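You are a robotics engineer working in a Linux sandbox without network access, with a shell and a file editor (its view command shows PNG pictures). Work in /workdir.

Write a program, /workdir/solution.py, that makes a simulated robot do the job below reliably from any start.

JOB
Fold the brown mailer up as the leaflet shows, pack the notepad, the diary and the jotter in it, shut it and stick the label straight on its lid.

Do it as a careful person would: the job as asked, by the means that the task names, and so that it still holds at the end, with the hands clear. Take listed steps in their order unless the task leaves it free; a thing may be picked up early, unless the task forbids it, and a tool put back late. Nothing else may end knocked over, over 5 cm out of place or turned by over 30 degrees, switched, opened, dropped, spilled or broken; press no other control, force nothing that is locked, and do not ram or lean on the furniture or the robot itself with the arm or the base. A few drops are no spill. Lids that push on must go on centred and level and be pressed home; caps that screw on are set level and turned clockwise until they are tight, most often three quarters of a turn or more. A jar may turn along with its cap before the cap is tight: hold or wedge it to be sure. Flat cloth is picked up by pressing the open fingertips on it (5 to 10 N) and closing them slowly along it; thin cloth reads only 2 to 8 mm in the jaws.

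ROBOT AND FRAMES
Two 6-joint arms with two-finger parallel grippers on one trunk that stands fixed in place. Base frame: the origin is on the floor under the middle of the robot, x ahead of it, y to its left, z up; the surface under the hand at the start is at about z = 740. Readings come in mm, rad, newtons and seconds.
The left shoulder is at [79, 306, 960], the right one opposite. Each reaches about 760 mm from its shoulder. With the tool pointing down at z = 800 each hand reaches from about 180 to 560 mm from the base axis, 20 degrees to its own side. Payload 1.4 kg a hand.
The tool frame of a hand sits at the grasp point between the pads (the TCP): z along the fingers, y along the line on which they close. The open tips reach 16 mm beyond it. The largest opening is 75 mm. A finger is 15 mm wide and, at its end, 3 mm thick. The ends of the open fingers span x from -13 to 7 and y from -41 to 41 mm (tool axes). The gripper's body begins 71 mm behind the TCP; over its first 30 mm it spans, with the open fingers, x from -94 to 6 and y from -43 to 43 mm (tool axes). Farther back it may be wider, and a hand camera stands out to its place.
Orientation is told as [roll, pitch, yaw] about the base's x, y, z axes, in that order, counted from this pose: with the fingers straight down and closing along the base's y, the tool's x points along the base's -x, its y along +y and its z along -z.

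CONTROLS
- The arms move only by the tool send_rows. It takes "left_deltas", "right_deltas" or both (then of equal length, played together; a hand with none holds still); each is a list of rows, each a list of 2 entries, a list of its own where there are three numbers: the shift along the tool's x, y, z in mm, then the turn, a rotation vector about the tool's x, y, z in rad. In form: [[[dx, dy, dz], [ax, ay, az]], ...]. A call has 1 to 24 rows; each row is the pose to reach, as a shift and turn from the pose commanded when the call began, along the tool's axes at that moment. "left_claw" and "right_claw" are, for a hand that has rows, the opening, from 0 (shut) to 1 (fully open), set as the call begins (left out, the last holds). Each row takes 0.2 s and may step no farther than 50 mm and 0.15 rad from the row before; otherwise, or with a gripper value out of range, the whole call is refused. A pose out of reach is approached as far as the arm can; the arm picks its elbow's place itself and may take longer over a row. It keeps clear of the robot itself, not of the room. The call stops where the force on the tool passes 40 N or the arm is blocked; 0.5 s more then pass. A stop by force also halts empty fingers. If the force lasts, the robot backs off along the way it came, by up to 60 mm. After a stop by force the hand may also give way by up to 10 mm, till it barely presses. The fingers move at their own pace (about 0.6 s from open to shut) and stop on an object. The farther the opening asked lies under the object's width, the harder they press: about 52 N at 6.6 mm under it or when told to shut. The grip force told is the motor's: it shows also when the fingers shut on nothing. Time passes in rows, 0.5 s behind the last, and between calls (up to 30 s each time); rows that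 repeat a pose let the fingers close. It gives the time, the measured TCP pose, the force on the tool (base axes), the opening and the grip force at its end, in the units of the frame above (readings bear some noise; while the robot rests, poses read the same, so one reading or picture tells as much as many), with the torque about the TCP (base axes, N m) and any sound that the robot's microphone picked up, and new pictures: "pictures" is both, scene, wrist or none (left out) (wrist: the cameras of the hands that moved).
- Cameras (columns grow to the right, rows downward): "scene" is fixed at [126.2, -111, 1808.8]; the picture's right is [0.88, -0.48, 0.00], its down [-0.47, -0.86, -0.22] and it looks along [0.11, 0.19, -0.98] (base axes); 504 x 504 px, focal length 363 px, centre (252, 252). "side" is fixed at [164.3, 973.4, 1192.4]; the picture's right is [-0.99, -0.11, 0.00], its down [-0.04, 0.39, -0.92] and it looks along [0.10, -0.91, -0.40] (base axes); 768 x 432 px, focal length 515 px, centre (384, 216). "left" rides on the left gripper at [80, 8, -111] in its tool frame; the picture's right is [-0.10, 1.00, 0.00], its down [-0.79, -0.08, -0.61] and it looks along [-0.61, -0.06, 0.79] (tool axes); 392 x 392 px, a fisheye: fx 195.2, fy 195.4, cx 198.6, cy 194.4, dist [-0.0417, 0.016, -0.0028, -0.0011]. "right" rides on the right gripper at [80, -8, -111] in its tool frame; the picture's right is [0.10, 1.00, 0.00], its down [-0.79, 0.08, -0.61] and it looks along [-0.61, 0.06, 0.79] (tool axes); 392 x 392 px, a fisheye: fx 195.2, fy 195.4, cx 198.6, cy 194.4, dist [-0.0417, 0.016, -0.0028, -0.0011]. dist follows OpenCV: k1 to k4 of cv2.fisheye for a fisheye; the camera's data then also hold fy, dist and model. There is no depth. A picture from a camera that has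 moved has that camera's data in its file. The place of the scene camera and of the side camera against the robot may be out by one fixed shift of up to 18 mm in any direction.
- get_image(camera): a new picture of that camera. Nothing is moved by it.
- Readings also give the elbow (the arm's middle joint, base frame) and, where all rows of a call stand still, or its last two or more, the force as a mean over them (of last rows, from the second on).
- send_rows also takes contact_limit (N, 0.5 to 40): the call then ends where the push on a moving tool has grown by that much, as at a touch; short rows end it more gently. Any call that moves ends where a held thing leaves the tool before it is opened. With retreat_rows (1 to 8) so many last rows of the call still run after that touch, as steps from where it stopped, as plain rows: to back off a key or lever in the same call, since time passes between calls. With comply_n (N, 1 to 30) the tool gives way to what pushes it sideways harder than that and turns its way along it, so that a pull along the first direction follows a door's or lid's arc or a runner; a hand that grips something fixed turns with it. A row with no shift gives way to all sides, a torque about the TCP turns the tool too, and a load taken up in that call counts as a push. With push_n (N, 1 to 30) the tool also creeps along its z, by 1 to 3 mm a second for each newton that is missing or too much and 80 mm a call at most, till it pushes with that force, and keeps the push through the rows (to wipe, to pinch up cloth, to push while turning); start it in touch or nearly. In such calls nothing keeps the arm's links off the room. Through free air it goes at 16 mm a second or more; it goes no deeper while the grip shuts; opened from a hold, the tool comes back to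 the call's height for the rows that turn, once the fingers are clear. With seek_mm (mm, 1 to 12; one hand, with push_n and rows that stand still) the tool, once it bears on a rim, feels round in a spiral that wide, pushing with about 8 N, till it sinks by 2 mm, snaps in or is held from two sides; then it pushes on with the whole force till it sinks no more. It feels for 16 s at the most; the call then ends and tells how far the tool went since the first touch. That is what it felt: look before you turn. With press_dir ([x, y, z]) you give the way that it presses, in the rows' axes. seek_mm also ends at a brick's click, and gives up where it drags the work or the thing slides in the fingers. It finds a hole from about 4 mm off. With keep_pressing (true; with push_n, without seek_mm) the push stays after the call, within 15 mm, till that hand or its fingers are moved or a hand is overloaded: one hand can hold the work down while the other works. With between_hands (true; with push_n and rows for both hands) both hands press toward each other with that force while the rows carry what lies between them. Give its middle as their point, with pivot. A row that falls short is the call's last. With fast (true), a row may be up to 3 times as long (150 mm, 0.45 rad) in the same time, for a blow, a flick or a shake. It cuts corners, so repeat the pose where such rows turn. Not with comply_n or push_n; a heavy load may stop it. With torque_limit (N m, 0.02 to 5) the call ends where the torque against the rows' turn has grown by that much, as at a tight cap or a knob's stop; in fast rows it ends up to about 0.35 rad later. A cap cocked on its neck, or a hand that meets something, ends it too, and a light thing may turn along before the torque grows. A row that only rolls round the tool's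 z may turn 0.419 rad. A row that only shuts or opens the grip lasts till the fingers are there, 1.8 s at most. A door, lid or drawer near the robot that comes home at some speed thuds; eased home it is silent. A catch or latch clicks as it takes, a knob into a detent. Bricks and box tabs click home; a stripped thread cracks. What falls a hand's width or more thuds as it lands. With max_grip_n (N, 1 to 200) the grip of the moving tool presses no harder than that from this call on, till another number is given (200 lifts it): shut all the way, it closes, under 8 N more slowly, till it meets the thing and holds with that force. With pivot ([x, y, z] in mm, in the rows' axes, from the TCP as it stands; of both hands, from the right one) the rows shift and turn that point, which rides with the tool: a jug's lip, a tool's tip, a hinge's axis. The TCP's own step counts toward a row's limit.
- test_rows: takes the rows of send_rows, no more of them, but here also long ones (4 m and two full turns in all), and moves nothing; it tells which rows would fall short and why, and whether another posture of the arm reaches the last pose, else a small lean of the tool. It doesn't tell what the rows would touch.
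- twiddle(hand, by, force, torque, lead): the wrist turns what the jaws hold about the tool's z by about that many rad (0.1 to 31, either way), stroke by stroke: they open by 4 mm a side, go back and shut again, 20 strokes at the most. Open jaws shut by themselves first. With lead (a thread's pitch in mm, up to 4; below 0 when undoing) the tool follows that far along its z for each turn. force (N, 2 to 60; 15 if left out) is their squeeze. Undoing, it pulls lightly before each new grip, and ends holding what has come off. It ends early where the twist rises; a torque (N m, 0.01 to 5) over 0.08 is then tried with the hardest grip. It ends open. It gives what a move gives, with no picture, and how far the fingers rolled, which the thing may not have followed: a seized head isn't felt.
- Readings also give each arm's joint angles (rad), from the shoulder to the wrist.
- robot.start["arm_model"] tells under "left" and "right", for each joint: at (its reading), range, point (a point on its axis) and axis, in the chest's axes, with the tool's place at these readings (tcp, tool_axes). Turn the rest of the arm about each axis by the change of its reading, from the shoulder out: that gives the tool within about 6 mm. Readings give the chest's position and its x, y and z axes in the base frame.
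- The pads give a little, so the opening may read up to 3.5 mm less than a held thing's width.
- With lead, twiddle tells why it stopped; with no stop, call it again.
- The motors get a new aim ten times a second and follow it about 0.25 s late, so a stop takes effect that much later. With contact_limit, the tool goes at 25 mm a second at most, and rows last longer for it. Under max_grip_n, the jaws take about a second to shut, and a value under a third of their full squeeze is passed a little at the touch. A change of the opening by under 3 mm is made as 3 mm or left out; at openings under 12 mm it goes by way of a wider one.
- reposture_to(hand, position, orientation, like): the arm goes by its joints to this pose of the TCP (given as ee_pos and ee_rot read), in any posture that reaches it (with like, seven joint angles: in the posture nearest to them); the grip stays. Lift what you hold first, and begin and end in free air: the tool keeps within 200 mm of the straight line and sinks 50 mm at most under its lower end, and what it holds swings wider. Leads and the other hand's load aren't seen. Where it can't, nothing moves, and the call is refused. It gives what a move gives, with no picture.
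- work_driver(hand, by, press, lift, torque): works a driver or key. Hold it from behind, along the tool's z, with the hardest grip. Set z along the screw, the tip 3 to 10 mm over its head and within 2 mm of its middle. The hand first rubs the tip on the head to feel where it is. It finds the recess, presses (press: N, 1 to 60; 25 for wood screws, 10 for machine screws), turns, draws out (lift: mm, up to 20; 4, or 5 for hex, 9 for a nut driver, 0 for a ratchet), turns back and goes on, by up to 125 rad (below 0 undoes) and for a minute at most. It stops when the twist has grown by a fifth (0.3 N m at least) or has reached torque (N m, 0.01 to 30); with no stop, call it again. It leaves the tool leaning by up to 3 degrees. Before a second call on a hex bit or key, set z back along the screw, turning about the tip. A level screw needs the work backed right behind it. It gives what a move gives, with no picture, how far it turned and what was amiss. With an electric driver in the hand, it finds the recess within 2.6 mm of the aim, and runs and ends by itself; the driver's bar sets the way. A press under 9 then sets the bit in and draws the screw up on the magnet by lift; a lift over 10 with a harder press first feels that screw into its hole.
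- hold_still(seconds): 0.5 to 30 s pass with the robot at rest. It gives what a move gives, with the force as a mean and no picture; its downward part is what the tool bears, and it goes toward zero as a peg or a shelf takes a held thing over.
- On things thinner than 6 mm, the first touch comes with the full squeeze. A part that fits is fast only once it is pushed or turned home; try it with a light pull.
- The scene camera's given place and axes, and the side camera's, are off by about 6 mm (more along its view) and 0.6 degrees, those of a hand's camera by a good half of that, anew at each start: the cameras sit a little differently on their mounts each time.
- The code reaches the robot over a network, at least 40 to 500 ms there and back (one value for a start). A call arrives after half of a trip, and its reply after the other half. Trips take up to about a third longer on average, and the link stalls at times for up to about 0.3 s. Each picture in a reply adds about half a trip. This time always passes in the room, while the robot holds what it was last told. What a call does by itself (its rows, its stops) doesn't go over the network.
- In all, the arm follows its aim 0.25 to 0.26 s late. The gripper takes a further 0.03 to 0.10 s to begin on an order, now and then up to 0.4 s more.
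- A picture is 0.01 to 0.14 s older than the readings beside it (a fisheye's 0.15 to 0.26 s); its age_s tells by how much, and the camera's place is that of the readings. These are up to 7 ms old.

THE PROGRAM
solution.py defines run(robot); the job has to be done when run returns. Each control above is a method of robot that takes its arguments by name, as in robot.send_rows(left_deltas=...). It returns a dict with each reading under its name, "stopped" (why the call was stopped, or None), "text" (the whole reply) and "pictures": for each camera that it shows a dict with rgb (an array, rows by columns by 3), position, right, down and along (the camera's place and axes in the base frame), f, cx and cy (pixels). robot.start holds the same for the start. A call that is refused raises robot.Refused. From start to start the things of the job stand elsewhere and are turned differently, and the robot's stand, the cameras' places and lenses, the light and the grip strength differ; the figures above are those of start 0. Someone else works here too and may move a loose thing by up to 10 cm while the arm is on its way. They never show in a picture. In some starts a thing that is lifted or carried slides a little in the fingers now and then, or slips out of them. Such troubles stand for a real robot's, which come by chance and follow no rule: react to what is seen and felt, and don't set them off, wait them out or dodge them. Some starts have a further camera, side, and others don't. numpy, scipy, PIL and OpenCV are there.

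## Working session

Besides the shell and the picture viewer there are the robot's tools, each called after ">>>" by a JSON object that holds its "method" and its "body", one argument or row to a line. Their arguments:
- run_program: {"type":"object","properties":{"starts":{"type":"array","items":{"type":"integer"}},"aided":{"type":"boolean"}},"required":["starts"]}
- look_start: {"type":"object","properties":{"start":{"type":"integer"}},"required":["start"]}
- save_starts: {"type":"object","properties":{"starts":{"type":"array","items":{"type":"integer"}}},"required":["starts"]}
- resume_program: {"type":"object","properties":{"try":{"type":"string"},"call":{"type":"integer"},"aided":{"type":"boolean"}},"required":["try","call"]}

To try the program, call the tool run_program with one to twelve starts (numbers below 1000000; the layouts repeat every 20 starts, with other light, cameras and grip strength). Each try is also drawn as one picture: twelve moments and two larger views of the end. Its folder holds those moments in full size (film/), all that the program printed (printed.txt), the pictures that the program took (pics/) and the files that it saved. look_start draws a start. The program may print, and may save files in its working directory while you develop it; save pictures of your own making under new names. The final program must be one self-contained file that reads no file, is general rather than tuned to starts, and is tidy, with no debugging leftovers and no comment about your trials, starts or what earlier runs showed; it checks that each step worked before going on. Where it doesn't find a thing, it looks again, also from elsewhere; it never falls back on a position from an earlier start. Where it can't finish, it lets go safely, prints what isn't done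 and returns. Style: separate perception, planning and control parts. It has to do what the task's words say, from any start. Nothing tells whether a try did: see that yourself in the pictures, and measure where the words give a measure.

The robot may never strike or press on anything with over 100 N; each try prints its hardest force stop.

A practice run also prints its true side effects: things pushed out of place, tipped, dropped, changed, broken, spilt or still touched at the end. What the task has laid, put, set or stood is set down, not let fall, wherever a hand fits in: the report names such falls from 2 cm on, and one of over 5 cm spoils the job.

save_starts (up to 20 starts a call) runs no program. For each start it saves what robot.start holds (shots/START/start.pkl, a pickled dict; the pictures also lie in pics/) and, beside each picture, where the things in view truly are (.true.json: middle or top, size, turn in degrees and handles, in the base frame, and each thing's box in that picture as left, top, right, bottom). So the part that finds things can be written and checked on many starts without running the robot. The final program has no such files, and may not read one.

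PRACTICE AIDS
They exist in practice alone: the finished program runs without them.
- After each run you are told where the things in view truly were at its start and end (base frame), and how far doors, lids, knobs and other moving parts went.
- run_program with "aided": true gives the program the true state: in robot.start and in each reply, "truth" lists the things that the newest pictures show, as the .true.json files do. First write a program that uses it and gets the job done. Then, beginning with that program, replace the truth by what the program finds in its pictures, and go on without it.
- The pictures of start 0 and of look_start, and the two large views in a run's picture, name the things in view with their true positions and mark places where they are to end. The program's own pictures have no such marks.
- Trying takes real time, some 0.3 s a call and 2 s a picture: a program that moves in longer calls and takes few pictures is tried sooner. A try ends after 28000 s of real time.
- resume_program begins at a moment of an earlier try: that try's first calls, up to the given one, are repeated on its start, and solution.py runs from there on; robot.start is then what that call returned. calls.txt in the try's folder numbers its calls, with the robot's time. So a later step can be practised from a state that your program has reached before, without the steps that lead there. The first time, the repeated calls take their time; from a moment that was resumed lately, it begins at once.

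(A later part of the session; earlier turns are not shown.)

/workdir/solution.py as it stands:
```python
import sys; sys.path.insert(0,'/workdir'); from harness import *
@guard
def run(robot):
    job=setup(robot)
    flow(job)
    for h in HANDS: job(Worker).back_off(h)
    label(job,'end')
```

```bash
cd /workdir && cat src/f_control.py src/l_run.py
```

```text
# =============================================================================
# Control
# =============================================================================

class Failed(Exception):
    """A step did not work."""


class Blocked(Failed):
    """A move was stopped or fell short."""


class Arm:
    """One arm's state: what was read last, what is aimed at and what was commanded for it."""

    LEEWAY = 0.35       # rad by which the hand may be turned otherwise than aimed, at the edge of its reach
    LEAD = 108.0        # mm by which the command may lie beyond the hand; with more, the arm counts as blocked

    def __init__(self, start, hand):
        self.hand = hand
        self.model = ArmModel(start, hand)
        self.q = self.model.at.copy()
        self.read(start)
        self.restart(self.reading)

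    def read(self, reply):
        h = self.hand
        R = Rotation.from_euler("xyz", reply[f"{h}_ee_rot"]).as_matrix() @ TOOL_DOWN
        self.reading = Pose(reply[f"{h}_ee_pos"], R)
        self.q = self.model.solve(self.reading, np.array(reply[f"{h}_joint angles"])[JOINTS])
        self.width = reply[f"{h}_width"]
        self.force = np.array(reply[f"{h}_ft_force"], float)

    def restart(self, command=None):
        """Take the arm's present place as its aim; after a stop, its command is known only roughly."""
        self.command, self.adrift = command or self.reading, command is None
        self.aim_q, self.slack = self.q.copy(), np.zeros(6)
        self.aim = Aim(self.tip(), self.pose.R)

    def advance(self, rows, short):
        """Note that these rows have been run, the last one but for so many mm if it fell short."""
        before = rows[-2][3] if len(rows) > 1 else self.command
        self.aim, self.aim_q, self.slack, self.command = rows[-1]
        if short is not None:
            self.command = self.command.toward(before, min(1.0, short / (self.command.gap(before)[0] + 1e-6)))
            self.adrift = True

    @property
    def pose(self):
        return self.model.true(self.q)

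    def tip(self, point=TIP):
        return self.pose(point)

    def route(self, aim):
        """Aims on the straight line to this one, the hand turning the way that its joints allow."""
        goal, start = self.model.reach(aim, self.LEEWAY), self.aim.pose(aim.point)
        if goal is None:
            raise Blocked(f"the {self.hand} hand cannot reach {aim.place.round()}")
        return [Aim(start + share * (aim.place - start), self.model.true(self.aim_q + share * (goal - self.aim_q)).R,
                    point=aim.point) for share in (0.25, 0.5, 0.75)] + [aim]

    def commands(self, aims):
        """For each aim: the joints it needs, the lead against their friction, and the pose to command."""
        q, slack, out = self.aim_q, self.slack, []
        for aim in aims:
            new = self.model.follow(aim, q, self.LEEWAY)
            if new is None:
                raise Blocked(f"the {self.hand} hand cannot reach {aim.place.round()}")
            slack = np.clip(slack + (new - q) / np.radians(0.2), -1, 1)
            q = new
            give = self.model.give(q, aim)
            lead = self.model.told(q).gap(self.model.told(q + give))[0]
            joints = q + FRICTION * slack + give * min(1.0, self.LEAD / (lead + 1e-6))
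            out.append((aim, q, slack, self.model.told(np.clip(joints, self.model.low, self.model.high))))
        return out

    def deltas(self, rows):
        """Rows as the robot takes them: from the pose commanded now."""
        steps = [self.command.inv() @ row[3] for row in rows]
        return [[step.p.tolist(), rotvec(step.R).tolist()] for step in steps]


class Rig:
    """Both arms, moved by true poses and forces."""

    ROW_TIME, ROW_SHIFT, ROW_TURN, ROWS = 0.2, 48.0, 0.145, 24
    NEAR_MISS = 4.5     # mm by which a row may fall short

    def __init__(self, robot):
        self.robot = robot
        self.arms = {hand: Arm(robot.start, hand) for hand in HANDS}
        self.gains = {name: white_balance(data["rgb"]) for name, data in robot.start["pictures"].items()}
        self.clicks = 0

    def __getitem__(self, hand):
        return self.arms[hand]

    def picture(self, camera):
        return Picture(camera, self.robot.get_image(camera=camera)["pictures"][camera], self.gains[camera])

    def move(self, paths, speed=200.0, claws=None, rest=0, loose=False, **options):
        """Run the hands together through their lists of aims.

        Claws are openings in mm; loose tells that the work may come loose in the fingers without harm.
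        """
        paths = {h: p if isinstance(p, list) else [p] for h, p in paths.items()}
        for h in paths:
            if self[h].adrift and not self[h].aim.force.any() and self[h].tip()[2] > TABLE_Z + 80:
                self.settle(h)
        rows = self._rows(paths, speed)
        plan = {h: self[h].commands(aims + aims[-1:] * rest) for h, aims in rows.items()}
        holders = [h for h, path in paths.items() if len(paths) > 1 and self[h].aim.force.any()
                   and all(np.allclose(aim.place, self[h].aim.place) for aim in path)]
        self._send(plan, claws or {}, options, [f"({h} hand)" for h in holders] + ["left the tool"] * loose)

    def grip(self, hand, opening, rows=3, **options):
        arm = self[hand]
        self._send({hand: [(arm.aim, arm.aim_q, arm.slack, arm.command)] * rows}, {hand: opening}, options)

    def can_follow(self, hand, aims):
        """Whether the robot finds the way through these aims in reach and clear of its own body."""
        arm = self[hand]
        try:
            rows = arm.commands(self._rows({hand: arm.route(aims[0]) + aims[1:]}, 200.0)[hand])
        except Blocked:
            return False
        rows = [rows[i] for i in np.unique(np.linspace(0, len(rows) - 1, self.ROWS).round().astype(int))]
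        return "every row is in reach" in self.robot.test_rows(**{f"{hand}_deltas": arm.deltas(rows)})["text"]

    def settle(self, hand):
        """In free air: command a hand to where it is, so that its command is known exactly again."""
        arm = self[hand]
        there = arm.reading
        turn = Rotation.from_matrix(there.R @ TOOL_DOWN).as_euler("xyz")
        with suppress(self.robot.Refused):
            reply = self.robot.reposture_to(hand=hand, position=there.p.tolist(), orientation=turn.tolist(),
                                            like=np.insert(arm.q, 2, 0.0).tolist())
            arm.read(reply)
            arm.restart(None if reply["stopped"] else there)

    def _rows(self, paths, speed):
        rows = {h: [] for h in paths}
        now = {h: self[h].aim for h in paths}
        for leg in range(max(map(len, paths.values()))):
            goals = {h: path[min(leg, len(path) - 1)] for h, path in paths.items()}
            count = 1
            for h, goal in goals.items():
                shift, turn = Pose(now[h].pose(goal.point), now[h].R).gap(Pose(goal.place, goal.R))
                count = max(count, shift / min(speed * self.ROW_TIME, 40.0), turn / 0.12,
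                            np.linalg.norm(goal.force - now[h].force) / 3.0)
            count = int(np.ceil(count))
            for h, goal in goals.items():
                rows[h] += [now[h].toward(goal, (i + 1) / count) for i in range(count)]
            now = goals
        return rows

    def _split_long_rows(self, plan):
        last = {h: self[h].command for h in plan}
        out = {h: [] for h in plan}
        for row in zip(*plan.values()):
            row = dict(zip(plan, row))
            gaps = np.array([last[h].gap(row[h][3]) for h in plan])
            count = max(1, int(np.ceil((gaps / (self.ROW_SHIFT, self.ROW_TURN)).max())))
            for h in plan:
                out[h] += [row[h][:3] + (last[h].toward(row[h][3], (i + 1) / count),) for i in range(count)]
                last[h] = row[h][3]
        return out

    def _send(self, plan, claws, options, harmless=(), resumes=4):
        """Send the rows; go on with the rest of them after a near miss, or a stop told in one of the harmless words."""
        plan = self._split_long_rows(plan)
        for first in range(0, len(next(iter(plan.values()))), self.ROWS):
            call = dict(options)
            for h, rows in plan.items():
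                call[f"{h}_deltas"] = self[h].deltas(rows[first:first + self.ROWS])
                if h in claws:
                    call[f"{h}_claw"] = float(np.clip(claws[h] / FULL_OPENING, 0, 1))
            reply = self.robot.send_rows(**call)
            self.clicks += reply["text"].count("click")
            for arm in self.arms.values():
                arm.read(reply)
            if reply["stopped"]:
                for h in plan:
                    self[h].restart()
                row = re.search(r"row (\d+)", reply["stopped"])
                if not (row and resumes and any(words in reply["stopped"] for words in harmless)):
                    raise Blocked(reply["stopped"])
                rest = {h: rows[first + int(row[1]) - 1:] for h, rows in plan.items()}
                return self._send(rest, claws, options, harmless, resumes - 1)
            short = re.search(r"(left|right) hand out of reach.*?row (\d+).*?short by ([\d.]+) mm", reply["text"])
            count = first + (int(short[2]) if short else self.ROWS)
            for h, rows in plan.items():
                self[h].advance(rows[first:count], float(short[3]) if short and h == short[1] else None)
            if short:
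                if float(short[3]) > self.NEAR_MISS or not resumes:
                    raise Blocked(f"the {short[1]} hand falls short")
                return self._send({h: rows[count:] for h, rows in plan.items()}, claws, options, harmless, resumes - 1)


# =============================================================================
# The job
# =============================================================================

# What is to be done, by whom and how, and the creases that may have moved if it goes wrong.
STEPS = (("find the things", Surveyor, Surveyor.survey, ()),
         ("slide the books out of the way", Packer, Packer.make_room, ()),
         ("lay the blank straight", BoxFolder, BoxFolder.place_blank, ()),
         ("raise the back wall", BoxFolder, BoxFolder.raise_back_wall, ("back", "left wing")),
         ("raise the front wall", BoxFolder, BoxFolder.raise_front_wall, ("tilt", "front", "back")),
         ("fold the ears in", BoxFolder, BoxFolder.fold_ears, ("front", "back")),
         ("fold the right wall", BoxFolder, BoxFolder.fold_right_wall, ("back", "right outer", "right top", "right inner")),
         ("fold the left wall", BoxFolder, BoxFolder.fold_left_wall, ("back", "left outer", "left top", "left inner")),
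         ("pack the books", Packer, Packer.pack, ()),
         ("fold the lid's flaps", LidCloser, LidCloser.fold_flaps, ("lid", "tuck", "left wing", "right wing")),
         ("shut the lid", LidCloser, LidCloser.shut, ("lid", "tuck", "left wing", "right wing")),
         ("stick the label on", Labeller, Labeller.stick, ()))


def persist(worker, step, creases, tries=3):
    """Do a step; where it goes wrong, clear the hands, look again and take it up from how things then are."""
    for _ in range(tries - 1):
        try:
            return step(worker)
        except Failed as trouble:
            print(f"Trying again: {trouble}.")
            worker.start_over(creases)
    return step(worker)


def run(robot):
    rig = Rig(robot)
    scene = Scene(rig)
    for index, (_, worker, step, creases) in enumerate(STEPS):
        try:
            persist(worker(rig, scene), step, creases)
        except (Failed, robot.Refused) as trouble:
            print(f"Stopped: {trouble}.")
            print("Not done:", "; ".join(left[0] for left in STEPS[index:]) + ".")
            break
    else:
        print("The mailer is folded, packed, shut and labelled.")
    for hand in HANDS:
        with suppress(robot.Refused):
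            Worker(rig, scene).back_off(hand)
```

```bash
cd /workdir && ./lg 146_start66 40 | cut -c1-260; ./lg 146_start63 45 | cut -c1-220
```

```text
#### 146_start66
 BLOCKED the right hand falls short bend_front_wall/raise_front_wall
 [152] loc raise_front_wall (334,100,8) tilt38
 [157] loc raise_front_wall (334,100,8) tilt38
 [162] bend_front_wall/raise_front_wall: right hand out of reach, approached as far as the arm can: row 3 (row 3: the arm would meet the robot's body; short by 16.0 mm and 0.052 rad)
 BLOCKED the right hand falls short bend_front_wall/raise_front_wall
 [172] loc raise_front_wall (334,103,9) tilt37
Trying again: the front wall does not stay up.
 [180] loc start_over (334,103,9) tilt37
 [185] loc raise_front_wall (334,103,9) tilt37
 [187] catch_front_wall/raise_front_wall: right hand out of reach, approached as far as the arm can: row 4 (row 4: the arm would meet the robot's body; short by 16.0 mm and 0.0 rad)
 BLOCKED the right hand falls short catch_front_wall/raise_front_wall
 [188] back_off/raise_front_wall: right hand out of reach, approached as far as the arm can: row 1 (row 1: the arm would meet the robot's body; short by 10.0 mm and 0.017 rad)
 BLOCKED the right hand falls short back_off/raise_front_wall
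 [197] loc raise_front_wall (334,103,9) tilt37
 [202] loc raise_front_wall (334,103,9) tilt37
 [207] bend_front_wall/raise_front_wall: right hand out of reach, approached as far as the arm can: row 2 (row 2: the arm would meet the robot's body; short by 7.0 mm and 0.035 rad)
 BLOCKED the right hand falls short bend_front_wall/raise_front_wall
 [217] loc raise_front_wall (333,106,10) tilt37
 [222] loc raise_front_wall (333,106,10) tilt37
 [227] bend_front_wall/raise_front_wall: right hand out of reach, approached as far as the arm can: row 3 (row 3: the arm would meet the robot's body; short by 18.0 mm and 0.052 rad)
 BLOCKED the right hand falls short bend_front_wall/raise_front_wall
 [237] loc raise_front_wall (332,108,10) tilt37
Trying again: the front wall does not stay up.
 [245] loc start_over (332,108,10) tilt37
 [250] loc raise_front_wall (332,108,10) tilt37
 [255] bend_front_wall/raise_front_wall: right hand out of reach, approached as far as the arm can: row 2 (row 2: the arm would meet the robot's body; short by 6.0 mm and 0.017 rad)
 BLOCKED the right hand falls short bend_front_wall/raise_front_wall
 [265] loc raise_front_wall (332,111,11) tilt37
 [270] loc raise_front_wall (332,111,11) tilt37
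 [275] bend_front_wall/raise_front_wall: right hand out of reach, approached as far as the arm can: row 3 (row 3: the arm would meet the robot's body; short by 14.0 mm and 0.035 rad)
 BLOCKED the right hand falls short bend_front_wall/raise_front_wall
 [285] loc raise_front_wall (333,115,11) tilt37
 [290] loc raise_front_wall (333,115,11) tilt37
 [295] bend_front_wall/raise_front_wall: right hand out of reach, approached as far as the arm can: row 2 (row 2: the arm would meet the robot's body; short by 5.0 mm and 0.017 rad)
 BLOCKED the right hand falls short bend_front_wall/raise_front_wall
 [305] loc raise_front_wall (333,118,12) tilt37
EXC Failed the front wall does not stay up [('raise_front_wall', 1659)]
 [305] at exc l [55 272 181] e[-1 -0 0] F[-3 -3 -2] w75 | r [-89 -70 150] e[-1 0 -0] F[-0 -1 -3] w28
 [309] exc (333,118,12) tilt37
END
#### 146_start63
 [56] slide_one jotter [595. 325.] 44 moved 135 err 2,-2,-1
 [59] slide_one jotter [591. 325.] 45 moved 4 err -2,-2,0
 [69] slide_one jotter [528. 427.] 45 moved 6 err 0,-4,-0
== 2 place_blank @69
 [81] loc drag (339,122,5)
== 3 raise_back_wall @81
 [88] loc pry_wing (340,122,5)
 [98] loc raise_back_wall (340,122,5) Lw=14
 [103] swing_lid_up/raise_back_wall: stopped in row 7 (left hand): the force on the tool passed its limit at 40 N (the readings are from after the stop); the commanded pose is now the measured one
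 BLOCKED stopped in row 7 (left hand): the force on the tool passed its limit a swing_lid_up/raise_back_wall
 [115] loc raise_back_wall (341,124,4)
 [127] loc raise_back_wall (328,107,4) THINKS Lw=39
 [139] loc raise_back_wall (352,96,8) Lw=11
Trying again: the back crease does not stay folded.
 [146] loc start_over (352,96,8)
 [158] loc drag (352,118,8)
 [170] loc raise_back_wall (336,86,6) Lw=15 THINKS Lw=109
 [181] loc drag (332,116,4) THINKS Lw=109
 [193] loc raise_back_wall (325,87,10) Lw=12
 [204] loc drag (336,118,4)
 [216] loc raise_back_wall (314,83,13) THINKS Lw=112
Trying again: the back crease does not stay folded.
 [223] loc start_over (314,83,13)
 [235] loc drag (340,114,6)
 [247] loc raise_back_wall (327,92,7) THINKS Lw=30
 [258] loc drag (332,121,3) THINKS Lw=30
 [270] loc raise_back_wall (386,181,11) tilt-8 roll12 Lbe=8 Lw=8 ERR(-5,-8,10) THINKS back=56 Lbe=0 Lw=16 lid=-9 tilt=0 m0.09
== 4 raise_front_wall @270
 [281] loc drag (347,112,27) Lbe=1 Lw=11 THINKS back=52 lid=-11
 [293] loc drag (375,133,22) THINKS back=55 lid=-9
 [305] loc drag (382,136,22) THINKS back=56 lid=-8
Trying again: the blank does not slide into place.
 [313] loc start_over (382,136,22)
 [325] loc drag (383,136,23)
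 [337] loc drag (384,137,23)
 [348] loc drag (384,137,24)
Trying again: the blank does not slide into place.
 [356] loc start_over (384,137,24)
 [368] loc drag (386,137,24)
 [380] loc drag (386,138,24)
 [391] loc drag (388,139,25)
EXC Failed the blank does not slide into place [('raise_front_wall', 1659), ('keep_in_place', 1635), ('place_blank', 1632)]
 [391] at exc l [-2 143 72] e[-2 -1 -1] F[-1 0 -3] w0 | r [-52 -102 242] e[0 9 61] F[2 2 -2] w0
 [395] exc (388,139,25)
END
```

```bash
cd /workdir && cat src/e_planning.py
```

```text
# =============================================================================
# Planning
# =============================================================================

class Block:
    """A box-shaped part of space, by the pose of its middle and its size."""

    def __init__(self, pose, size):
        self.inverse, self.half = pose.inv(), np.asarray(size) / 2

    def distance(self, points):
        """How far each point is outside it; negative inside."""
        beyond = np.abs(self.inverse(points)) - self.half
        return np.linalg.norm(beyond.clip(0), axis=-1) + beyond.max(-1).clip(max=0)


def patch(near, far, right, left):
    """A rectangle of table in the mailer's frame, with all that is above it."""
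    return Block(Pose(((near + far) / 2, (right + left) / 2, 0)), (far - near, left - right, 2000))


ROBOT_PLATE = Block(Pose((0, 0, 830)), (330, 900, 60))
BLANK_PATCHES = [patch(-117, 117, -160, 160), patch(-59, 59, -231, 231), patch(117, 231, -146, 146),
                 patch(231, 284, -92, 92)]
# Where the left hand comes lower than a book's top, and where the right hand comes lower than the feeder's.
SPATULA_PATCHES = [patch(60, 240, 0, 215)]
FOLDING_PATCHES = [patch(-120, 0, -160, 0), patch(-85, 0, -200, 0), patch(-55, 25, -283, 0), patch(0, 195, -252, 0)]
BOX_PATCHES = [patch(-70, 120, -160, 0)]


def footprint(pose, size):
    return laid(pose, outline_samples(rectangle(size), 12.0)[0])


def clearance(patches, poses, points):
    """How far a set of points (or each of many sets) stays from patches that ride through these poses."""
    return np.min([p.distance(pose.inv()(points)).min(-1) for pose in poses for p in patches], axis=0)


def sweep(*poses):
    return [a.toward(b, share) for a, b in zip(poses, poses[1:]) for share in np.linspace(0, 1, 6)]


def hand_points(opening):
    """Points on the gripper and its camera, in the tool's frame."""
    finger = ((5, 16, 3), (-9, 16, 3), (5, 0, 8), (-20, 0, 8), (-40, -20, 13), (-65, -40, 19), (-94, -55, 23), (5, -55, 23))
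    points = [(x, side * (opening / 2 + y), z) for x, z, thick in finger for y in (0, thick) for side in (1, -1)]
    points += [(x, y, z) for x in (-94, -44, 6) for y in (-43, 43) for z in (-71, -88)]
    points += [(x, y, z) for x in (-75, -17) for y in (-25, 25) for z in (-140, -190)]
    points += [(x, y, z) for x in (68, 103) for y in (-26, 26) for z in (-100, -136)]
    return np.array(points, float)


def feasible(model, aims, opening, obstacles=(), elbow=ELBOW_BENT):
    """Whether the arm can take all these aims, its hand clear of the robot and of the obstacles."""
    points = np.vstack([aim.pose(hand_points(opening)) for aim in aims])
    return (min(block.distance(points).min() for block in (ROBOT_PLATE, *obstacles)) > 4
            and all(q is not None and q[2] > elbow for q in map(model.reach, aims)))


def plan_press(model, hand, places):
    """How to turn a hand so that its fingertips can press on each of these places; None if it cannot.

    The more upright it stands, the better they grip.
    """
    for yaw, forward, inward, elbow in ((0, 5, 10, ELBOW_BENT), (0, 15, 10, ELBOW_BENT), (0, 25, 8, 0.4), (0, 33, 5, 0.3),
                                        (-80, 0, 15, 0.4), (-80, -15, 15, 0.4), (0, 45, 5, 0.3)):
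        R = hand_axes(SIDE[hand] * yaw, forward, -SIDE[hand] * inward)
        if feasible(model, [Aim(place + (0, 0, z), R) for place in places for z in (0, 50)], 0, elbow=elbow):
            return R
    return None


class Stations:
    """Where the mailer stands for each stage: in easy reach of both hands and clear of the feeder and the leaflet."""

    def __init__(self, scene):
        self.feeder, self.table = footprint(scene.feeder, FEEDER), scene.table
        self.folding = self._beside_feeder(396, 5, FOLDING_PATCHES, 150)
        self.rolling = self._beside_feeder(400, -3, BOX_PATCHES, 80)
        self.packing = self._beside_feeder(360, 0, BOX_PATCHES, 80)
        for x in range(335, 304, -5):
            self.raising = self._beside_feeder(x, 5, BLANK_PATCHES, 130, self.folding)
            if self._far_room([self.raising]) > 12:
                break

    def _beside_feeder(self, x, yaw, patches, limit, then=None):
        for y in range(0, limit + 1, 5):
            pose = on_table(x, y, yaw)
            if clearance(patches, sweep(pose, then or pose), self.feeder) > 12:
                break
        return pose

    def _far_room(self, poses):
        edge = np.linspace((284, -92), (284, 92), 9)
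        return min(self.table.room(laid(pose, edge)).min() for pose in poses)

    def route(self, blank):
        """The poses through which the flat blank is slid to where its walls are raised."""
        def cost(via):
            poses = sweep(blank, via, self.raising)
            tight = max(14 - clearance(BLANK_PATCHES, poses[1:], self.feeder), 0) + max(8 - self._far_room(poses[1:]), 0)
            return 10 * tight + np.linalg.norm(via.p - middle.p) + 2 * abs(via.yaw - middle.yaw)

        middle = blank.toward(self.raising, 0.5)
        return [min((on_table(*middle.p[:2] + (dx, dy), yaw) for dx in (0, -25) for dy in (0, 25, 50)
                     for yaw in (middle.yaw, blank.yaw, self.raising.yaw)), key=cost), self.raising]

    def room_for_books(self, blank, points):
        """How far sets of points are from all that the mailer and the hands will pass over."""
        poses = sweep(blank, *self.route(blank), self.folding, self.rolling)
        return np.minimum(clearance(BLANK_PATCHES, poses, points),
                          clearance(SPATULA_PATCHES, [self.raising, self.folding], points))


# ---- Books -------------------------------------------------------------------

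BOOK_GRIP = TIP - (5, 0, 0)


def book_block(pose):
    return Block(pose @ Pose((0, 0, -BOOK[2] / 2)), BOOK)


def clearance_of(blocks, outlines):
    """How far the outline of a book's top (or each of many) is from these books."""
    return np.min([block.distance(outlines - (0, 0, BOOK[2] / 2)).min(-1) for block in blocks], axis=0, initial=999)


def book_aim(book, lean, height, force=NO_FORCE):
    """The hand astride a book's middle, its fingertips this high over the book's underside."""
    return Aim(book((0, 0, height - BOOK[2])), book.R @ hand_axes(0, lean, 0), force, BOOK_GRIP)


def plan_grasp(model, book, others):
    """The book's pose, turned the way the hand takes it, and the hand's lean; None if it cannot be taken there."""
    turns = sorted((book @ Pose(R=rz(turn)) for turn in (0, 180)), key=lambda pose: abs(wrap(pose.yaw + 45)))
    for lean in (10, 0, 20):
        for pose in turns:
            aims = [book_aim(pose, lean, height) for height in (4, 50, 110)]
            if feasible(model, aims, FULL_OPENING, map(book_block, others)):
                return pose, lean
    return None


def cheapest_ways(tolls, start):
    """From one cell of a grid to each other: the least sum of tolls, and the cell passed last on that way."""
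    cells = np.arange(tolls.size).reshape(tolls.shape)
    pairs = ((cells[1:], cells[:-1], 1), (cells[:, 1:], cells[:, :-1], 1),
             (cells[1:, 1:], cells[:-1, :-1], 2 ** 0.5), (cells[1:, :-1], cells[:-1, 1:], 2 ** 0.5))
    a, b, lengths = np.hstack([[a.ravel(), b.ravel(), np.full(a.size, length)] for a, b, length in pairs])
    a, b = a.astype(int), b.astype(int)
    graph = sparse.csr_matrix((lengths * (tolls.flat[a] + tolls.flat[b]) / 2, (a, b)), shape=(tolls.size,) * 2)
    return dijkstra(graph, directed=False, indices=start, return_predecessors=True)


def plan_slide(model, book, others, table, room):
    """The way, or its first leg, to where a book is out of the way and easy to take; the hand's turn; the cost.

    room(points, at_goal) tells how far sets of points are from what must stay free, at the goal or on the way.
    """
    grid = table_grid(12, (200, 700), (60, 640), book.p[2])
    places = grid.reshape(-1, 3)
    outlines = places[:, None] + footprint(book, BOOK) - book.p
    apart = clearance_of(map(book_block, others), outlines)
    on_table_by = table.room(outlines).min(1)
    tight = (18 - apart).clip(0) + (10 - room(outlines, False)).clip(0) + (10 - on_table_by).clip(0)
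    tight += (np.linalg.norm(places - model.points[0], axis=1) - 560).clip(0, 60) / 4
    start = np.linalg.norm(places - book.p, axis=1).argmin()
    costs, before = cheapest_ways((12 + 4 * tight).reshape(grid.shape[:2]), start)
    lacking = (24 - room(outlines, True)).clip(0)
    costs += 8 * lacking ** 2 + 20 * (25 - on_table_by).clip(0) + 10 * (36 - apart).clip(0)
    easy = (places[:, 0] > 270) & (np.linalg.norm(places - model.points[0], axis=1) < 510)
    for i in np.flatnonzero(easy)[np.argsort(costs[easy])][:60]:
        if all(plan_grasp(model, Pose(places[i] + (dx, 0, 0), book.R), others) for dx in (-8, 8)):
            way = [i]
            while way[0] != start:
                way.insert(0, before[way[0]])
            way = np.vstack([ndimage.uniform_filter1d(places[way], 3, axis=0, mode="nearest")[1:-1], places[i]])
            for leg in (way, way[:len(way) // 2 + 1]):
                R = plan_press(model, LEFT, (book.p, *leg[::-6]))
                if R is not None:
                    return leg, R, costs[i] - np.linalg.norm(places[i] - book.p)
    return None


def choose_slide(model, books, wanted, table, room):
    """Which book to slide next, its way and the hand's turn: a wanted one, or first another that bars its way."""
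    def plan(name, free):
        return plan_slide(model, books[name], [pose for other, pose in books.items() if other != name], table, free)

    def off_way(points, at_goal):
        return np.minimum(room(points, True), clearance_of(lane, points)) if at_goal else room(points, False)

    plans = {name: found for name in wanted if (found := plan(name, room))}
    if not plans:
        return None, None, None
    name = min(plans, key=lambda n: plans[n][2])
    lane = [book_block(Pose(place, books[name].R)) for place in plans[name][0][::-2]]
    for other in books:
        if other != name and clearance_of(lane, footprint(books[other], BOOK)) < 4 and (found := plan(other, off_way)):
            if np.linalg.norm(found[0][-1] - books[other].p) > 20:
                return other, *found[:2]
    return name, *plans[name][:2]


# ---- Label -------------------------------------------------------------------

LABEL_PLACE = Pose((2, -20, 60))        # the label's middle on the shut lid, as the leaflet shows it


class LabelHold:
    """A way for the right hand to hold the label's near end between its pads.

    The pads' plane is tilted from the vertical; within it the fingers are swung sideways, either finger below.
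    """

    PINCH = -31.0           # where the fingertips are, along the label from its middle
    DROOP = 6.5             # how much the label sags from the pads' plane

    def __init__(self, tilt, swing, flip):
        self.tilt, self.swing, self.flip = tilt, swing, flip
        length, slope = LABEL[0] / 2 - self.PINCH, np.radians(90 - tilt)
        self.landing = vec(LABEL[0] / 2 - length * np.cos(slope), 3 + length * np.sin(slope))

    def aim(self, label, along, up, opening=0.0):
        """The lower fingertip at this place on the middle line of a label that lies at this pose."""
        R = label.R @ ry(-self.tilt) @ rx(self.swing) @ hand_axes(90 * self.flip)
        return Aim(label((along, 0, up)), R, point=fingertip(self.flip * opening))

    def over(self, label, height):
        """The label's far end this high over where it is to land."""
        return self.aim(label, *self.landing + (0, height))

    def descent(self, label):
        return [self.aim(label, *place) for place in np.linspace(self.landing, (self.PINCH - 2, 7), 4)]

    def carried(self, tool):
        """The pose of the label as it stands out from the fingers of a hand at this pose."""
        R = tool.R @ self.aim(Pose(), 0, 0).R.T @ ry(90 - self.tilt + self.DROOP)
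        return Pose(tool(TIP), R) @ Pose((-self.PINCH, 0, 0))

    def taking(self, label):
        return [self.aim(label, *place, 40) for place in ((-62, 40), (-58, -16), (self.PINCH, -16), (-42, 75))]

    def laying(self, box):
        label = box @ LABEL_PLACE
        return [self.over(label, 33), *self.descent(label), self.aim(label, -72, 10, 14), self.aim(label, -62, 80, 14)]


def label_holds(model, scene):
    """The holds in which the label can be taken from its feeder, the flattest and straightest first."""
    feeder = Block(scene.feeder, FEEDER)
    holds = [LabelHold(*way) for way in product((50, 42, 35), (-45, -30, -15, 0, 15, 30, 45, 52, 58), (1, -1))]
    for hold in sorted(holds, key=lambda hold: abs(hold.swing) - 2 * hold.tilt):
        aims = hold.taking(scene.label)
        if feeder.distance(aims[2].pose(hand_points(40))[2:]).min() > -3 and feasible(model, aims, 40):
            yield hold


def label_stations(scene):
    """Where the shut mailer may be slid to be labelled, the nearest first."""
    box, feeder = scene.box, footprint(scene.feeder, FEEDER)
    moves = [on_table(x, box.p[1] + dy, yaw) for x in (360, 395, 430) for dy in (0, 50, 100, -50, -100)
             for yaw in (0, 15, 30, 45, -20)]
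    moves.sort(key=lambda pose: np.dot(box.gap(pose), (1, 300)))
    return [pose for pose in moves if clearance([patch(-62, 62, -110, 110)], sweep(box, pose)[1:], feeder) > 20]
```

```bash
cd /workdir && ./lg 146_start66 | head -40 | cut -c1-200; cat ck.py; cat harness.py
```

```text
#### 146_start66
== 0 survey @0
 offset [13. 0.] 0.7 errs ['-3,-0,0', '2,1,1', '2,-1,-2', '1,1,1']
 stations [335. 100.] [396. 150.] [400. 35.] [360. 35.]
== 1 make_room @41
 [44] slide_one notepad [233. 410.] 9 moved 1 err -3,-0,1
 [55] slide_one notepad [286. 455.] 9 moved 3 err -2,-1,-0
 [58] slide_one jotter [556. 342.] 117 moved 2 err 0,-1,-3
 [71] slide_one jotter [426. 596.] 121 moved 5 err -2,-2,0
== 2 place_blank @71
 [83] loc drag (332,94,7)
== 3 raise_back_wall @83
 [90] loc pry_wing (333,94,7)
 [100] loc raise_back_wall (333,94,7) Lw=10
 [112] loc raise_back_wall (333,95,6) back=43
== 4 raise_front_wall @112
 [117] loc raise_front_wall (334,95,6) tilt41 THINKS tilt=34
 [122] bend_front_wall/raise_front_wall: right hand out of reach, approached as far as the arm can: row 3 (row 3: the arm would meet the robot's body; short by 10.0 mm and 0.035 rad)
 BLOCKED the right hand falls short bend_front_wall/raise_front_wall
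 [132] loc raise_front_wall (334,97,7) tilt38
 [137] loc raise_front_wall (334,97,7) tilt38 back=38
 [142] bend_front_wall/raise_front_wall: right hand out of reach, approached as far as the arm can: row 3 (row 3: the arm would meet the robot's body; short by 10.0 mm and 0.035 rad)
 BLOCKED the right hand falls short bend_front_wall/raise_front_wall
 [152] loc raise_front_wall (334,100,8) tilt38
 [157] loc raise_front_wall (334,100,8) tilt38
 [162] bend_front_wall/raise_front_wall: right hand out of reach, approached as far as the arm can: row 3 (row 3: the arm would meet the robot's body; short by 16.0 mm and 0.052 rad)
 BLOCKED the right hand falls short bend_front_wall/raise_front_wall
 [172] loc raise_front_wall (334,103,9) tilt37
Trying again: the front wall does not stay up.
 [180] loc start_over (334,103,9) tilt37
 [185] loc raise_front_wall (334,103,9) tilt37
 [187] catch_front_wall/raise_front_wall: right hand out of reach, approached as far as the arm can: row 4 (row 4: the arm would meet the robot's body; short by 16.0 mm and 0.0 rad)
 BLOCKED the right hand falls short catch_front_wall/raise_front_wall
 [188] back_off/raise_front_wall: right hand out of reach, approached as far as the arm can: row 1 (row 1: the arm would meet the robot's body; short by 10.0 mm and 0.017 rad)
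 BLOCKED the right hand falls short back_off/raise_front_wall
 [197] loc raise_front_wall (334,103,9) tilt37
 [202] loc raise_front_wall (334,103,9) tilt37
 [207] bend_front_wall/raise_front_wall: right hand out of reach, approached as far as the arm can: row 2 (row 2: the arm would meet the robot's body; short by 7.0 mm and 0.035 rad)
 BLOCKED the right hand falls short bend_front_wall/raise_front_wall
 [217] loc raise_front_wall (333,106,10) tilt37
import pickle,sys,glob
sys.path.insert(0,'/workdir')
from harness import *
run=glob.glob(f'runs/{sys.argv[1]}')[0]
for n in range(int(sys.argv[2]),int(sys.argv[3])):
    try: job=pickle.load(open(f'{run}/ck/{n}.pkl','rb'))[1]
    except FileNotFoundError: continue
    o=[]; B=job.scene.box.inv()
    for h in HANDS:
        a=job.rig[h]; t=B(a.tip(a.aim.point)); e=t-B(a.aim.place); F=job.scene.box.R.T@a.force
        o.append(f"{h[0]} ({t[0]:.0f} {t[1]:.0f} {t[2]:.0f}) e({e[0]:.0f} {e[1]:.0f} {e[2]:.0f}) F({F[0]:.0f} {F[1]:.0f} {F[2]:.0f}) w{a.width:.1f}")
    print(n,' | '.join(o))
import sys,pickle,glob,cv2,os,time,inspect,traceback,numpy as np
import lib
from lib import *
L,R=HANDS
class Job:
    def __init__(s,robot): s.rig=Rig(robot); s.scene=Scene(s.rig); s.offset=Pose(); s.tf={}; s.tb=None
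    def __call__(s,W): return W(s.rig,s.scene)
class Rec:
    """dev wrapper: counts calls, logs, keeps pictures with truth"""
    def __init__(s,robot,n=0):
        s.rb=robot; s.start=robot.start; s.Refused=robot.Refused; s.n=n; s.T=[]; s.job=None; s.tag=''
    def _do(s,name,kw):
        if s.job is not None and name not in('get_image','test_rows'): dump(s.job,f'ck/{s.n}.pkl')
        r=getattr(s.rb,name)(**kw); s.n+=1; s.last=r
        for c,p in (r.get('pictures') or {}).items():
            cv2.imwrite(f'pics/p{s.n:03d}{s.tag}_{c}.png',p['rgb'][...,::-1])
            pickle.dump(dict(pic=p,truth=r.get('truth'),box=s.job.scene.box,folds=dict(s.job.scene.folds),where=stack()),open(f'pics/p{s.n:03d}_{c}.pkl','wb'))
        if r.get('pictures'): s.T+=r.get('truth') or []
        if name=='send_rows':
            ex=[l for l in r['text'].split('\n') if l and not l.startswith(('time_s','left_','right_','chest','stops so far')) and 'allow a turn' not in l]
            if ex: print(f'   [{s.n}] {"/".join(stack()[:2])}:',' | '.join(ex)[:170])
        return r
    def __getattr__(s,name): return lambda **kw:s._do(name,kw)
SKIP={'persist','move','grip','<lambda>','repeat','fold','attempt','_send','_do','picture','look','<listcomp>','send','stack','run','go','locate','_locate','flow','<genexpr>','<module>','w','snap','see'}
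def stack(): return [f.function for f in inspect.stack(0) if f.function not in SKIP and f.filename.endswith(('lib.py','solution.py'))]
def dump(job,f):
    os.makedirs('ck',exist_ok=True); rec=job.rig.robot; job.rig.robot=None; pickle.dump((rec.n,job),open(f,'wb')); job.rig.robot=rec
J=[]
def setup(robot,resume=None):
    sys.stdout=open('log.txt','w',buffering=1); np.set_printoptions(precision=0,suppress=True,linewidth=200); os.makedirs('pics',exist_ok=True)
    if resume:
        f=f'ck/{resume[1]}' if isinstance(resume[1],int) else f'ck_{resume[1]}'
        n,job=pickle.load(open(glob.glob(f'/workdir/runs/{resume[0]}*/{f}.pkl')[0],'rb')); rec=Rec(robot,n); job.rig.robot=rec
        for a in job.rig.arms.values(): a.__dict__.setdefault('adrift',False)
        [job.scene.__dict__.setdefault(*x) for x in (('packed',0),('labelled',False))]
        print('resumed at',n,'off',round(np.linalg.norm(np.array(robot.start['left_ee_pos'])-job.rig['left'].reading.p),1))
    else:
        rec=Rec(robot); job=Job(rec)
    rec.job=job; J[:]=[job]
    return job
def guard(f):
    def run(robot):
        try: f(robot)
        except Exception as e:
            tb=traceback.extract_tb(e.__traceback__); print('EXC',type(e).__name__,str(e)[:160],[(t.name,t.lineno) for t in tb if t.name not in SKIP][-4:])
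            if J:
                try: show(J[0],'at exc'); see(J[0],'exc',('side','scene','left','right'))
                except Exception as e2: print(e2)
        print('END')
    return run
def flow(job,first=0,last=99):
    for i,(name,W,step,creases) in enumerate(STEPS):
        if first<=i<=last:
            print(f'== {i} {step.__name__} @{job.rig.robot.n}'); dump(job,f'ck_{i}.pkl'); persist(job(W),step,creases)
            if i==0: align(job); S=Stations(job.scene); print('  stations',S.raising.p[:2],S.folding.p[:2],S.rolling.p[:2],S.packing.p[:2])
    dump(job,f'ck_{min(last+1,len(STEPS))}.pkl'); print(f'== done @{job.rig.robot.n} cpu {time.process_time():.0f}')
def show(job,tag='',hands=HANDS):
    o=[]; box=job.scene.box or Pose()
    for h in hands:
        a=job.rig[h]; B=box.inv(); t=B(a.tip(a.aim.point))
        o.append(f"{h[0]} {t} e{t-B(a.aim.place)} F{box.R.T@a.force} w{a.width:.0f}")
    print(f' [{job.rig.robot.n}] {tag}',' | '.join(o).replace('.','').replace('  ',' ').replace('[ ','['))
SH={'front wall':'front','back wall':'back','lid':'lid'}
for h in HANDS:
    for a,b in (('front ear','front ear'),('back ear','back ear'),('outer wall','outer'),('wall top','top'),('inner wall','inner'),('lid wing','wing')): SH[f'{h} {a}']=f'{h} {b}'
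def tfolds(truth): return {SH.get(t['name'][13:],'tuck' if 'now' in t else None):t['now'] for t in truth or [] if 'now' in t}
def ab(n): return n if ' ' not in n else n[0].upper()+''.join(w[0] for w in n.split()[1:])
def brief(f): return ' '.join(f"{ab(n)}={a:.0f}" for n,a in sorted(f.items()))
CEN={'back':(88,0),'front':(-87.7,0),'lid':(174.2,0),'tuck':(257,0),'floor':(0,0)}
for h,s in SIDE.items():
    for n,c in (('back ear',(86.7,131)),('front ear',(-86.7,131)),('inner',(0,201.5)),('wing',(175.6,118.5)),('outer',(0,137.4)),('top',(0,169.8))): CEN[f'{h} {n}']=(c[0],s*c[1])
def tstate(T,box,folds):
    seen=tfolds(T); miss=[n for n in CREASES if n not in seen]; obs={}
    for t in T:
        if 'now' in t: obs[SH.get(t['name'][13:],'tuck')]=t
        if t['name']=='brown mailer': obs['floor']=t
    def st(x): return Pose(box.p+x[:3],rot(x[3:6]*.01)@box.R),dict(seen,**{n:folds.get(n,0)+a for n,a in zip(miss,x[6:])})
    def res(x):
        B,f=st(x); P=panel_poses(f); r=[x[6:]*.01,x[:6]*1e-4]
        for n,t in obs.items():
            r.append((B@P[n])((*CEN[n],1.5))-t['centre']-vec(0,0,.5))
            if n!='floor': r.append(50*((B@P[n]).R@vec(*PANELS[n][2],0)-t['axis']))
        return np.concatenate(r)
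    return st(least_squares(res,np.zeros(6+len(miss))).x)
def truth(job,T):
    """true box (model frame, as locate gives it), tilt, roll, folds seen"""
    B,f=tstate(T,job.offset.inv()@job.scene.box,job.tf); B=job.offset@B; v=B.R[:,1]; yaw=np.degrees(np.arctan2(-v[0],v[1]))
    u=rz(-yaw)@B.R[:,0]; tilt=np.degrees(np.arctan2(-u[2],u[0]))
    return on_table(*(B((59,0,1.5))[:2]-rz(yaw)[:2,0]*(59+1.5*np.sin(np.radians(tilt)))),yaw),tilt,np.degrees(np.arcsin(v[2])),f,tfolds(T)
def report(job,T,tag):
    if not tfolds(T): return print('  ',tag,'no truth')
    B,tilt,roll,f,seen=truth(job,T); sc=job.scene; e=B.inv()@sc.box
    ch={n:a for n,a in seen.items() if abs(a-job.tf.get(n,0))>2.5}; job.tf={**job.tf,**seen}
    err={n:sc.folds[n] for n,a in seen.items() if abs(sc.folds[n]-a)>6}
    if abs(sc.folds['tilt']-tilt)>3: err['tilt']=sc.folds['tilt']
    print(f'  [{job.rig.robot.n}] {tag} ({B.p[0]:.0f},{B.p[1]:.0f},{B.yaw:.0f})'+(f' tilt{tilt:.0f}' if abs(tilt)>2 else '')+(f' roll{roll:.0f}' if abs(roll)>2 else ''),brief(ch),
          (f'ERR({e.p[0]:.0f},{e.p[1]:.0f},{e.yaw:.0f})' if np.linalg.norm(e.p)>2.5 or abs(e.yaw)>1.2 else ''),('THINKS '+brief(err)) if err and tag.startswith('loc') else '',f'm{sc.match:.2f}' if getattr(sc,'match',1)<.33 else '')
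def see(job,tag,cams=('side','scene')):
    rec=job.rig.robot; rec.tag='_'+tag; rec.T=[]
    for c in cams:
        if c in job.rig.gains: rec.get_image(camera=c)
    rec.tag=''; report(job,rec.T,tag); return {t['name']:t for t in rec.T}
_loc=Scene.locate
def _locate(sc,*a,**k):
    rec=sc.rig.robot; rec.T=[]; _loc(sc,*a,**k)
    if rec.T: report(rec.job,rec.T,'loc '+(stack()+[''])[0])
Scene.locate=_locate
def align(job):
    rec=job.rig.robot; T=rec.T[-60:]
    if not T: return
    B,_=tstate(T,job.scene.box,{}); job.offset=job.scene.box@on_table(*B.p[:2],B.yaw).inv(); N={t['name']:t for t in rec.T}
    print('  offset',(job.offset(B.p)-B.p)[:2],round(job.offset.yaw,1),'errs',[thing(job,N,n,p) for n,p in {**job.scene.books,'label':job.scene.label}.items()])
def thing(job,N,n,p):
    if n not in N: return '?'
    t=N[n]; d=p.p-job.offset(t['centre']); return f"{d[0]:.0f},{d[1]:.0f},{wrap(p.yaw-t['yaw']-job.offset.yaw-90*(n=='label'),180):.0f}"
_sight=Packer.sight
def sight(w,book,*a):
    rec=w.rig.robot; rec.T=[]; before=w.scene.books[book]; r=_sight(w,book,*a); p=w.scene.books[book]
    print(f'  [{rec.n}] {stack()[0]} {book} {p.p[:2]} {p.yaw:.0f} moved {np.linalg.norm(p.p-before.p):.0f} err',thing(rec.job,{t['name']:t for t in rec.T},book,p)); return r
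Packer.sight=sight
_pk=Packer.lies_packed
def packed(w,book,layer):
    rec=w.rig.robot; rec.T=[]; r=_pk(w,book,layer); N={t['name']:t for t in rec.T}; t=N.get(book)
    print(f'  [{rec.n}] packed {book}',r,t and (w.box.inv()(rec.job.offset(t['centre'])),round(wrap(t['yaw']-w.box.yaw-90,180)),t['tilt'])); return r
Packer.lies_packed=packed
def label(job,tag,cams=('scene','side','left')):
    t=see(job,tag,cams).get('label'); B=job.scene.box
    print('     label',t and (B.inv()(job.offset(t['centre'])),round(t['yaw']+90-B.yaw,1),t.get('tilt')))
_fr=lib.fit_label
def fr(P,pose,**k):
    r=_fr(P,pose,**k); e=pose.inv()@r[0]; print(f'  [{J[0].rig.robot.n}] rect {stack()[0]} ({e.p[0]:.1f},{e.p[1]:.1f},{e.yaw:.1f}) drop {r[1]:.2f}',*[('true',pose.inv()(J[0].offset(t['centre']))) for t in (J[0].rig.robot.T[-40:])[::-1] if t['name']=='label'][:1]) if J else 0; return r
lib.fit_label=fr
_pl=Labeller.prepare
def pl(w):
    h=_pl(w); s=w.box; print('   hold',h.tilt,h.swing,h.flip,'station',s.p[:2],round(s.yaw),'label',w.scene.label.p[:2],round(w.scene.label.yaw)) if J else 0; return h
Labeller.prepare=pl
_lw=Labeller.left_way
def lw(w,ways):
    ways=list(ways); r=_lw(w,ways); print('   left way',[x is r for x in ways].index(True)) if J else 0; return r
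Labeller.left_way=lw
WATCH={}   # function name -> cameras to look with after each move
_mv=Rig._send
def send(rig,plan,claws,options,*a):
    st=stack()
    try: _mv(rig,plan,claws,options,*a)
    finally:
        hit=[n for n in st if n in WATCH]
        if hit:
            show(rig.robot.job,st[0])
            if WATCH[hit[0]]: see(rig.robot.job,st[0],WATCH[hit[0]])
Rig._send=send

def _binit(e,*a):
    Exception.__init__(e,*a)
    if J: print('   BLOCKED',str(a[0])[:70],'/'.join([n for n in stack() if n not in('_binit','commands','route')][:2]))
Blocked.__init__=_binit
def allf(job,tag,cams=('scene','side','right','left')):
    see(job,tag,cams); print('     ALL',' '.join(f"{ab(n)}={a:.1f}" for n,a in sorted(tfolds(job.rig.robot.T).items())))
```

```bash
cd /workdir && grep -h stations runs/1[34]*/log.txt | sort | uniq -c | sort -k3 | head -40; cat src/b_arm.py
```

```text
      1   stations [305.   0.] [390.   0.] [400.   0.] [360.   0.]
      1   stations [305.   0.] [396.   0.] [400.   0.] [360.   0.]
      1   stations [315.   0.] [396.   0.] [400.   0.] [360.   0.]
      1   stations [315.  20.] [396.  45.] [400.   0.] [360.   0.]
      1   stations [330.   0.] [390.   5.] [400.   0.] [360.   0.]
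      1   stations [330.   0.] [396.   0.] [400.   0.] [360.   0.]
      1   stations [330.   0.] [396.   5.] [400.   0.] [360.   0.]
      3   stations [335.   0.] [390.   0.] [400.   0.] [360.   0.]
      1   stations [335.   0.] [390.  55.] [400.   0.] [360.   0.]
      3   stations [335.   0.] [396.   0.] [400.   0.] [360.   0.]
      1   stations [335.   0.] [396.   5.] [400.   0.] [360.   0.]
      1   stations [335.   0.] [396.  10.] [400.   0.] [360.   0.]
      1   stations [335.   0.] [396.  15.] [400.   0.] [360.   0.]
      1   stations [335.   0.] [396.  55.] [400.   0.] [360.   0.]
      1   stations [335.   0.] [396.  80.] [400.   0.] [360.   0.]
      1   stations [335.   5.] [390.  65.] [400.   0.] [360.   0.]
      1   stations [335.   5.] [390.  70.] [400.   0.] [360.   0.]
      1   stations [335.   5.] [396.  65.] [400.   0.] [360.   0.]
      1   stations [335.   5.] [396.  70.] [400.   0.] [360.   0.]
      1   stations [335.  25.] [390.  85.] [400.   0.] [360.   0.]
      1   stations [335.  25.] [396.  85.] [400.   0.] [360.   0.]
      1   stations [335.  50.] [396. 105.] [400.   0.] [360.   0.]
      1   stations [335.  75.] [390. 135.] [400.  10.] [360.  10.]
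      2   stations [335.  75.] [396. 135.] [400.  10.] [360.  10.]
      1   stations [335.  80.] [390. 140.] [400.  20.] [360.  15.]
      1   stations [335.  80.] [396. 140.] [400.  20.] [360.  15.]
      1   stations [335. 100.] [396. 150.] [400.  35.] [360.  35.]
      1   stations [335. 125.] [390.  90.] [400.  10.] [360.  55.]
      2   stations [335. 125.] [396.  65.] [400.  10.] [360.  55.]


# =============================================================================
# The arm's model
# =============================================================================

JOINTS = [0, 1, 3, 4, 5, 6]                                  # the third listed joint is a dummy
STIFFNESS = vec(80, 80, 80, 12, 12, 12)                      # N m / rad
FRICTION = np.radians([0.26, 0.75, 0.55, 0.42, 0.44, 0.40])  # how far a moving joint trails its aim
JOINT_MARGIN = vec(0.03, 0.03, 0.25, 0.03, 0.03, 0.03)       # rad kept from the ends of the ranges
ELBOW_BENT = 0.7                                             # rad; a straighter arm strays from its readings
TIP = vec(2, 0, 16)                                          # the shut fingertips in the tool's frame
FULL_OPENING = 75.0
NO_FORCE = (0, 0, 0)


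def camera_mount(hand):
    s = SIDE[hand]
    axes = np.column_stack([(-0.097 * s, 0.9953, 0), (-0.7875, -0.0767 * s, -0.6115), (-0.6086, -0.0595 * s, 0.7913)])
    return Pose((80.3, 7.9 * s, -111.3), Rotation.from_matrix(axes).as_matrix())


def nudge(x):
    """A small rigid motion from three shifts and three turns."""
    return Pose(x[:3], rot(np.radians(x[3:6])))


class ArmModel:
    """Kinematics of one arm, as its motors tell it and, after calibration, as it truly is.

    errors: joint offsets (6), camera mount (6), arm base (6), sag under gravity (5).
    """

    ERROR_MEAN = np.r_[np.zeros(16), -0.8, 0, 0.05, 0.04, 0.25, 0.5, 0.4]
    ERROR_SIGMA = np.r_[[1.5] * 6, [3.0] * 3, [0.4] * 3, [4.0] * 3, 1.0, 1.5, 0.5, 0.03, 0.05, 0.15, 0.4, 0.3]

    def __init__(self, start, hand):
        model = start["arm_model"][hand]
        chest = Pose(start["chest position"], np.array(start["chest axes"], float).T)
        self.at = np.array(model["at"])[JOINTS]
        self.low, self.high = np.array(model["range"])[JOINTS].T
        self.points = chest(np.array(model["point"])[JOINTS])
        self.axes = np.array([unit(a) for a in np.array(model["axis"])[JOINTS]]) @ chest.R.T
        self.home = chest @ Pose(model["tcp"], Rotation.from_matrix(np.array(model["tool_axes"]).T).as_matrix())
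        self.mount = camera_mount(hand)
        self.errors = self.ERROR_MEAN.copy()

    def chain(self, q):
        """The tool's pose, and a point on and the direction of each joint's axis."""
        R, shift = np.eye(3), np.zeros(3)
        points, axes = np.empty((6, 3)), np.empty((6, 3))
        for i in range(6):
            points[i], axes[i] = R @ self.points[i] + shift, R @ self.axes[i]
            R = R @ rot(self.axes[i] * (q[i] - self.at[i]))
            shift = points[i] - R @ self.points[i]
        return Pose(shift, R) @ self.home, points, axes

    def told(self, q):
        return self.chain(q)[0]

    def gravity_torque(self, q):
        tool, points, axes = self.chain(q)
        centres = np.array([points[0], (points[1] + points[2]) / 2, (points[2] + points[3]) / 2,
                            points[4], points[5], tool((-40, 0, -85))])
        weights = np.triu(np.ones((6, 6))) * vec(0, 1.3, 1.0, 0.45, 0.4, 0.7) * 9.81e-3
        lever = weights @ centres - weights.sum(1)[:, None] * points
        return lever[:, 0] * axes[:, 1] - lever[:, 1] * axes[:, 0]

    def true(self, q, errors=None, torque=None):
        e = self.errors if errors is None else errors
        torque = self.gravity_torque(q) if torque is None else torque
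        sag = np.r_[0, e[18:22] * torque[1:5], e[22] * np.tanh(torque[5] / 0.05)]
        base = Pose(self.points[0]) @ nudge(e[12:18]) @ Pose(-self.points[0])
        return base @ self.told(q + np.radians(e[:6] + sag))

    def camera(self, q, errors=None, torque=None):
        e = self.errors if errors is None else errors
        return self.true(q, e, torque) @ self.mount @ nudge(e[6:12])

    def solve(self, target, seed, forward=None, margin=0.0, point=(0, 0, 0), weight=200.0):
        """Joint angles that bring the tool nearest to a pose; a turn of one rad counts as `weight` mm at `point`."""
        q, low, high = np.array(seed, float), self.low + margin, self.high - margin
        for _ in range(40):
            tool, points, axes = self.chain(q)
            now = forward(q) if forward else tool
            miss = np.r_[target(point) - now(point), weight * rotvec(target.R @ now.R.T)]
            J = np.hstack([np.cross(axes, tool(point) - points), weight * axes]).T
            for _ in range(3):
                step = J.T @ np.linalg.solve(J @ J.T + 25 * np.eye(6), miss)
                at_limit = (q <= low) & (step < 0) | (q >= high) & (step > 0)
                if not at_limit.any():
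                    break
                J = J * ~at_limit
            if np.abs(step).max() < 1e-4:
                break
            q = np.clip(q + step * min(1.0, 0.4 / np.abs(step).max()), low, high)
        return q

    def follow(self, aim, seed, leeway):
        """Joint angles for an aim, the hand turned by up to `leeway` (rad) if need be; None if there are none."""
        for weight in (200.0, 30.0):
            q = self.solve(aim.pose, seed, self.true, JOINT_MARGIN, aim.point, weight)
            shift, turn = Pose(self.true(q)(aim.point), self.true(q).R).gap(Pose(aim.place, aim.R))
            if shift < (0.3 if weight > 100 else 2.0) and turn < leeway:
                return q
        return None

    def reach(self, aim, leeway=0.03):
        """The same, from whichever posture it takes."""
        heading = np.arctan2(*(aim.place - self.points[0])[1::-1])
        seeds = [self.solve(aim.pose, (heading, 0.4, 1.6, 1.0, 1.57, roll), margin=JOINT_MARGIN) for roll in (-1.0, 1.0)]
        return self.follow(aim, min(seeds, key=lambda q: np.dot(self.told(q).gap(aim.pose), (1, 200))), leeway)

    def give(self, q, aim):
        """How far the soft joints must be aimed beyond q to exert the aim's force."""
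        tool, points, axes = self.chain(q)
        return np.cross(axes, tool(aim.point) - points) @ aim.force * 1e-3 / STIFFNESS


def hand_axes(yaw=0.0, forward=0.0, left=0.0):
    """The tool turned by yaw about the vertical, its fingers then swung forward and to the left."""
    swing = np.radians(vec(left, -forward, 0))
    return rot(swing) @ rz(yaw) @ TOOL_DOWN


def fingertip(opening):
    """The tip of the finger on the tool's +y side (-y for a negative opening)."""
    return TIP + (0, opening / 2, 0)


class Aim:
    """Where a point of the tool shall be, how the tool is turned, and what force it shall exert there."""

    def __init__(self, place, R, force=NO_FORCE, point=TIP):
        self.place, self.force, self.point = (np.array(a, float) for a in (place, force, point))
        self.R = R

    @property
    def pose(self):
        return Pose(self.place - self.R @ self.point, self.R)

    def toward(self, other, share):
        here = Pose(self.pose(other.point), self.R).toward(Pose(other.place, other.R), share)
        return Aim(here.p, here.R, self.force + share * (other.force - self.force), other.point)

    def shifted(self, d, force=None):
        return Aim(self.place + d, self.R, self.force if force is None else force, self.point)

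    def relaxed(self):
        return self.shifted(0, NO_FORCE)
```

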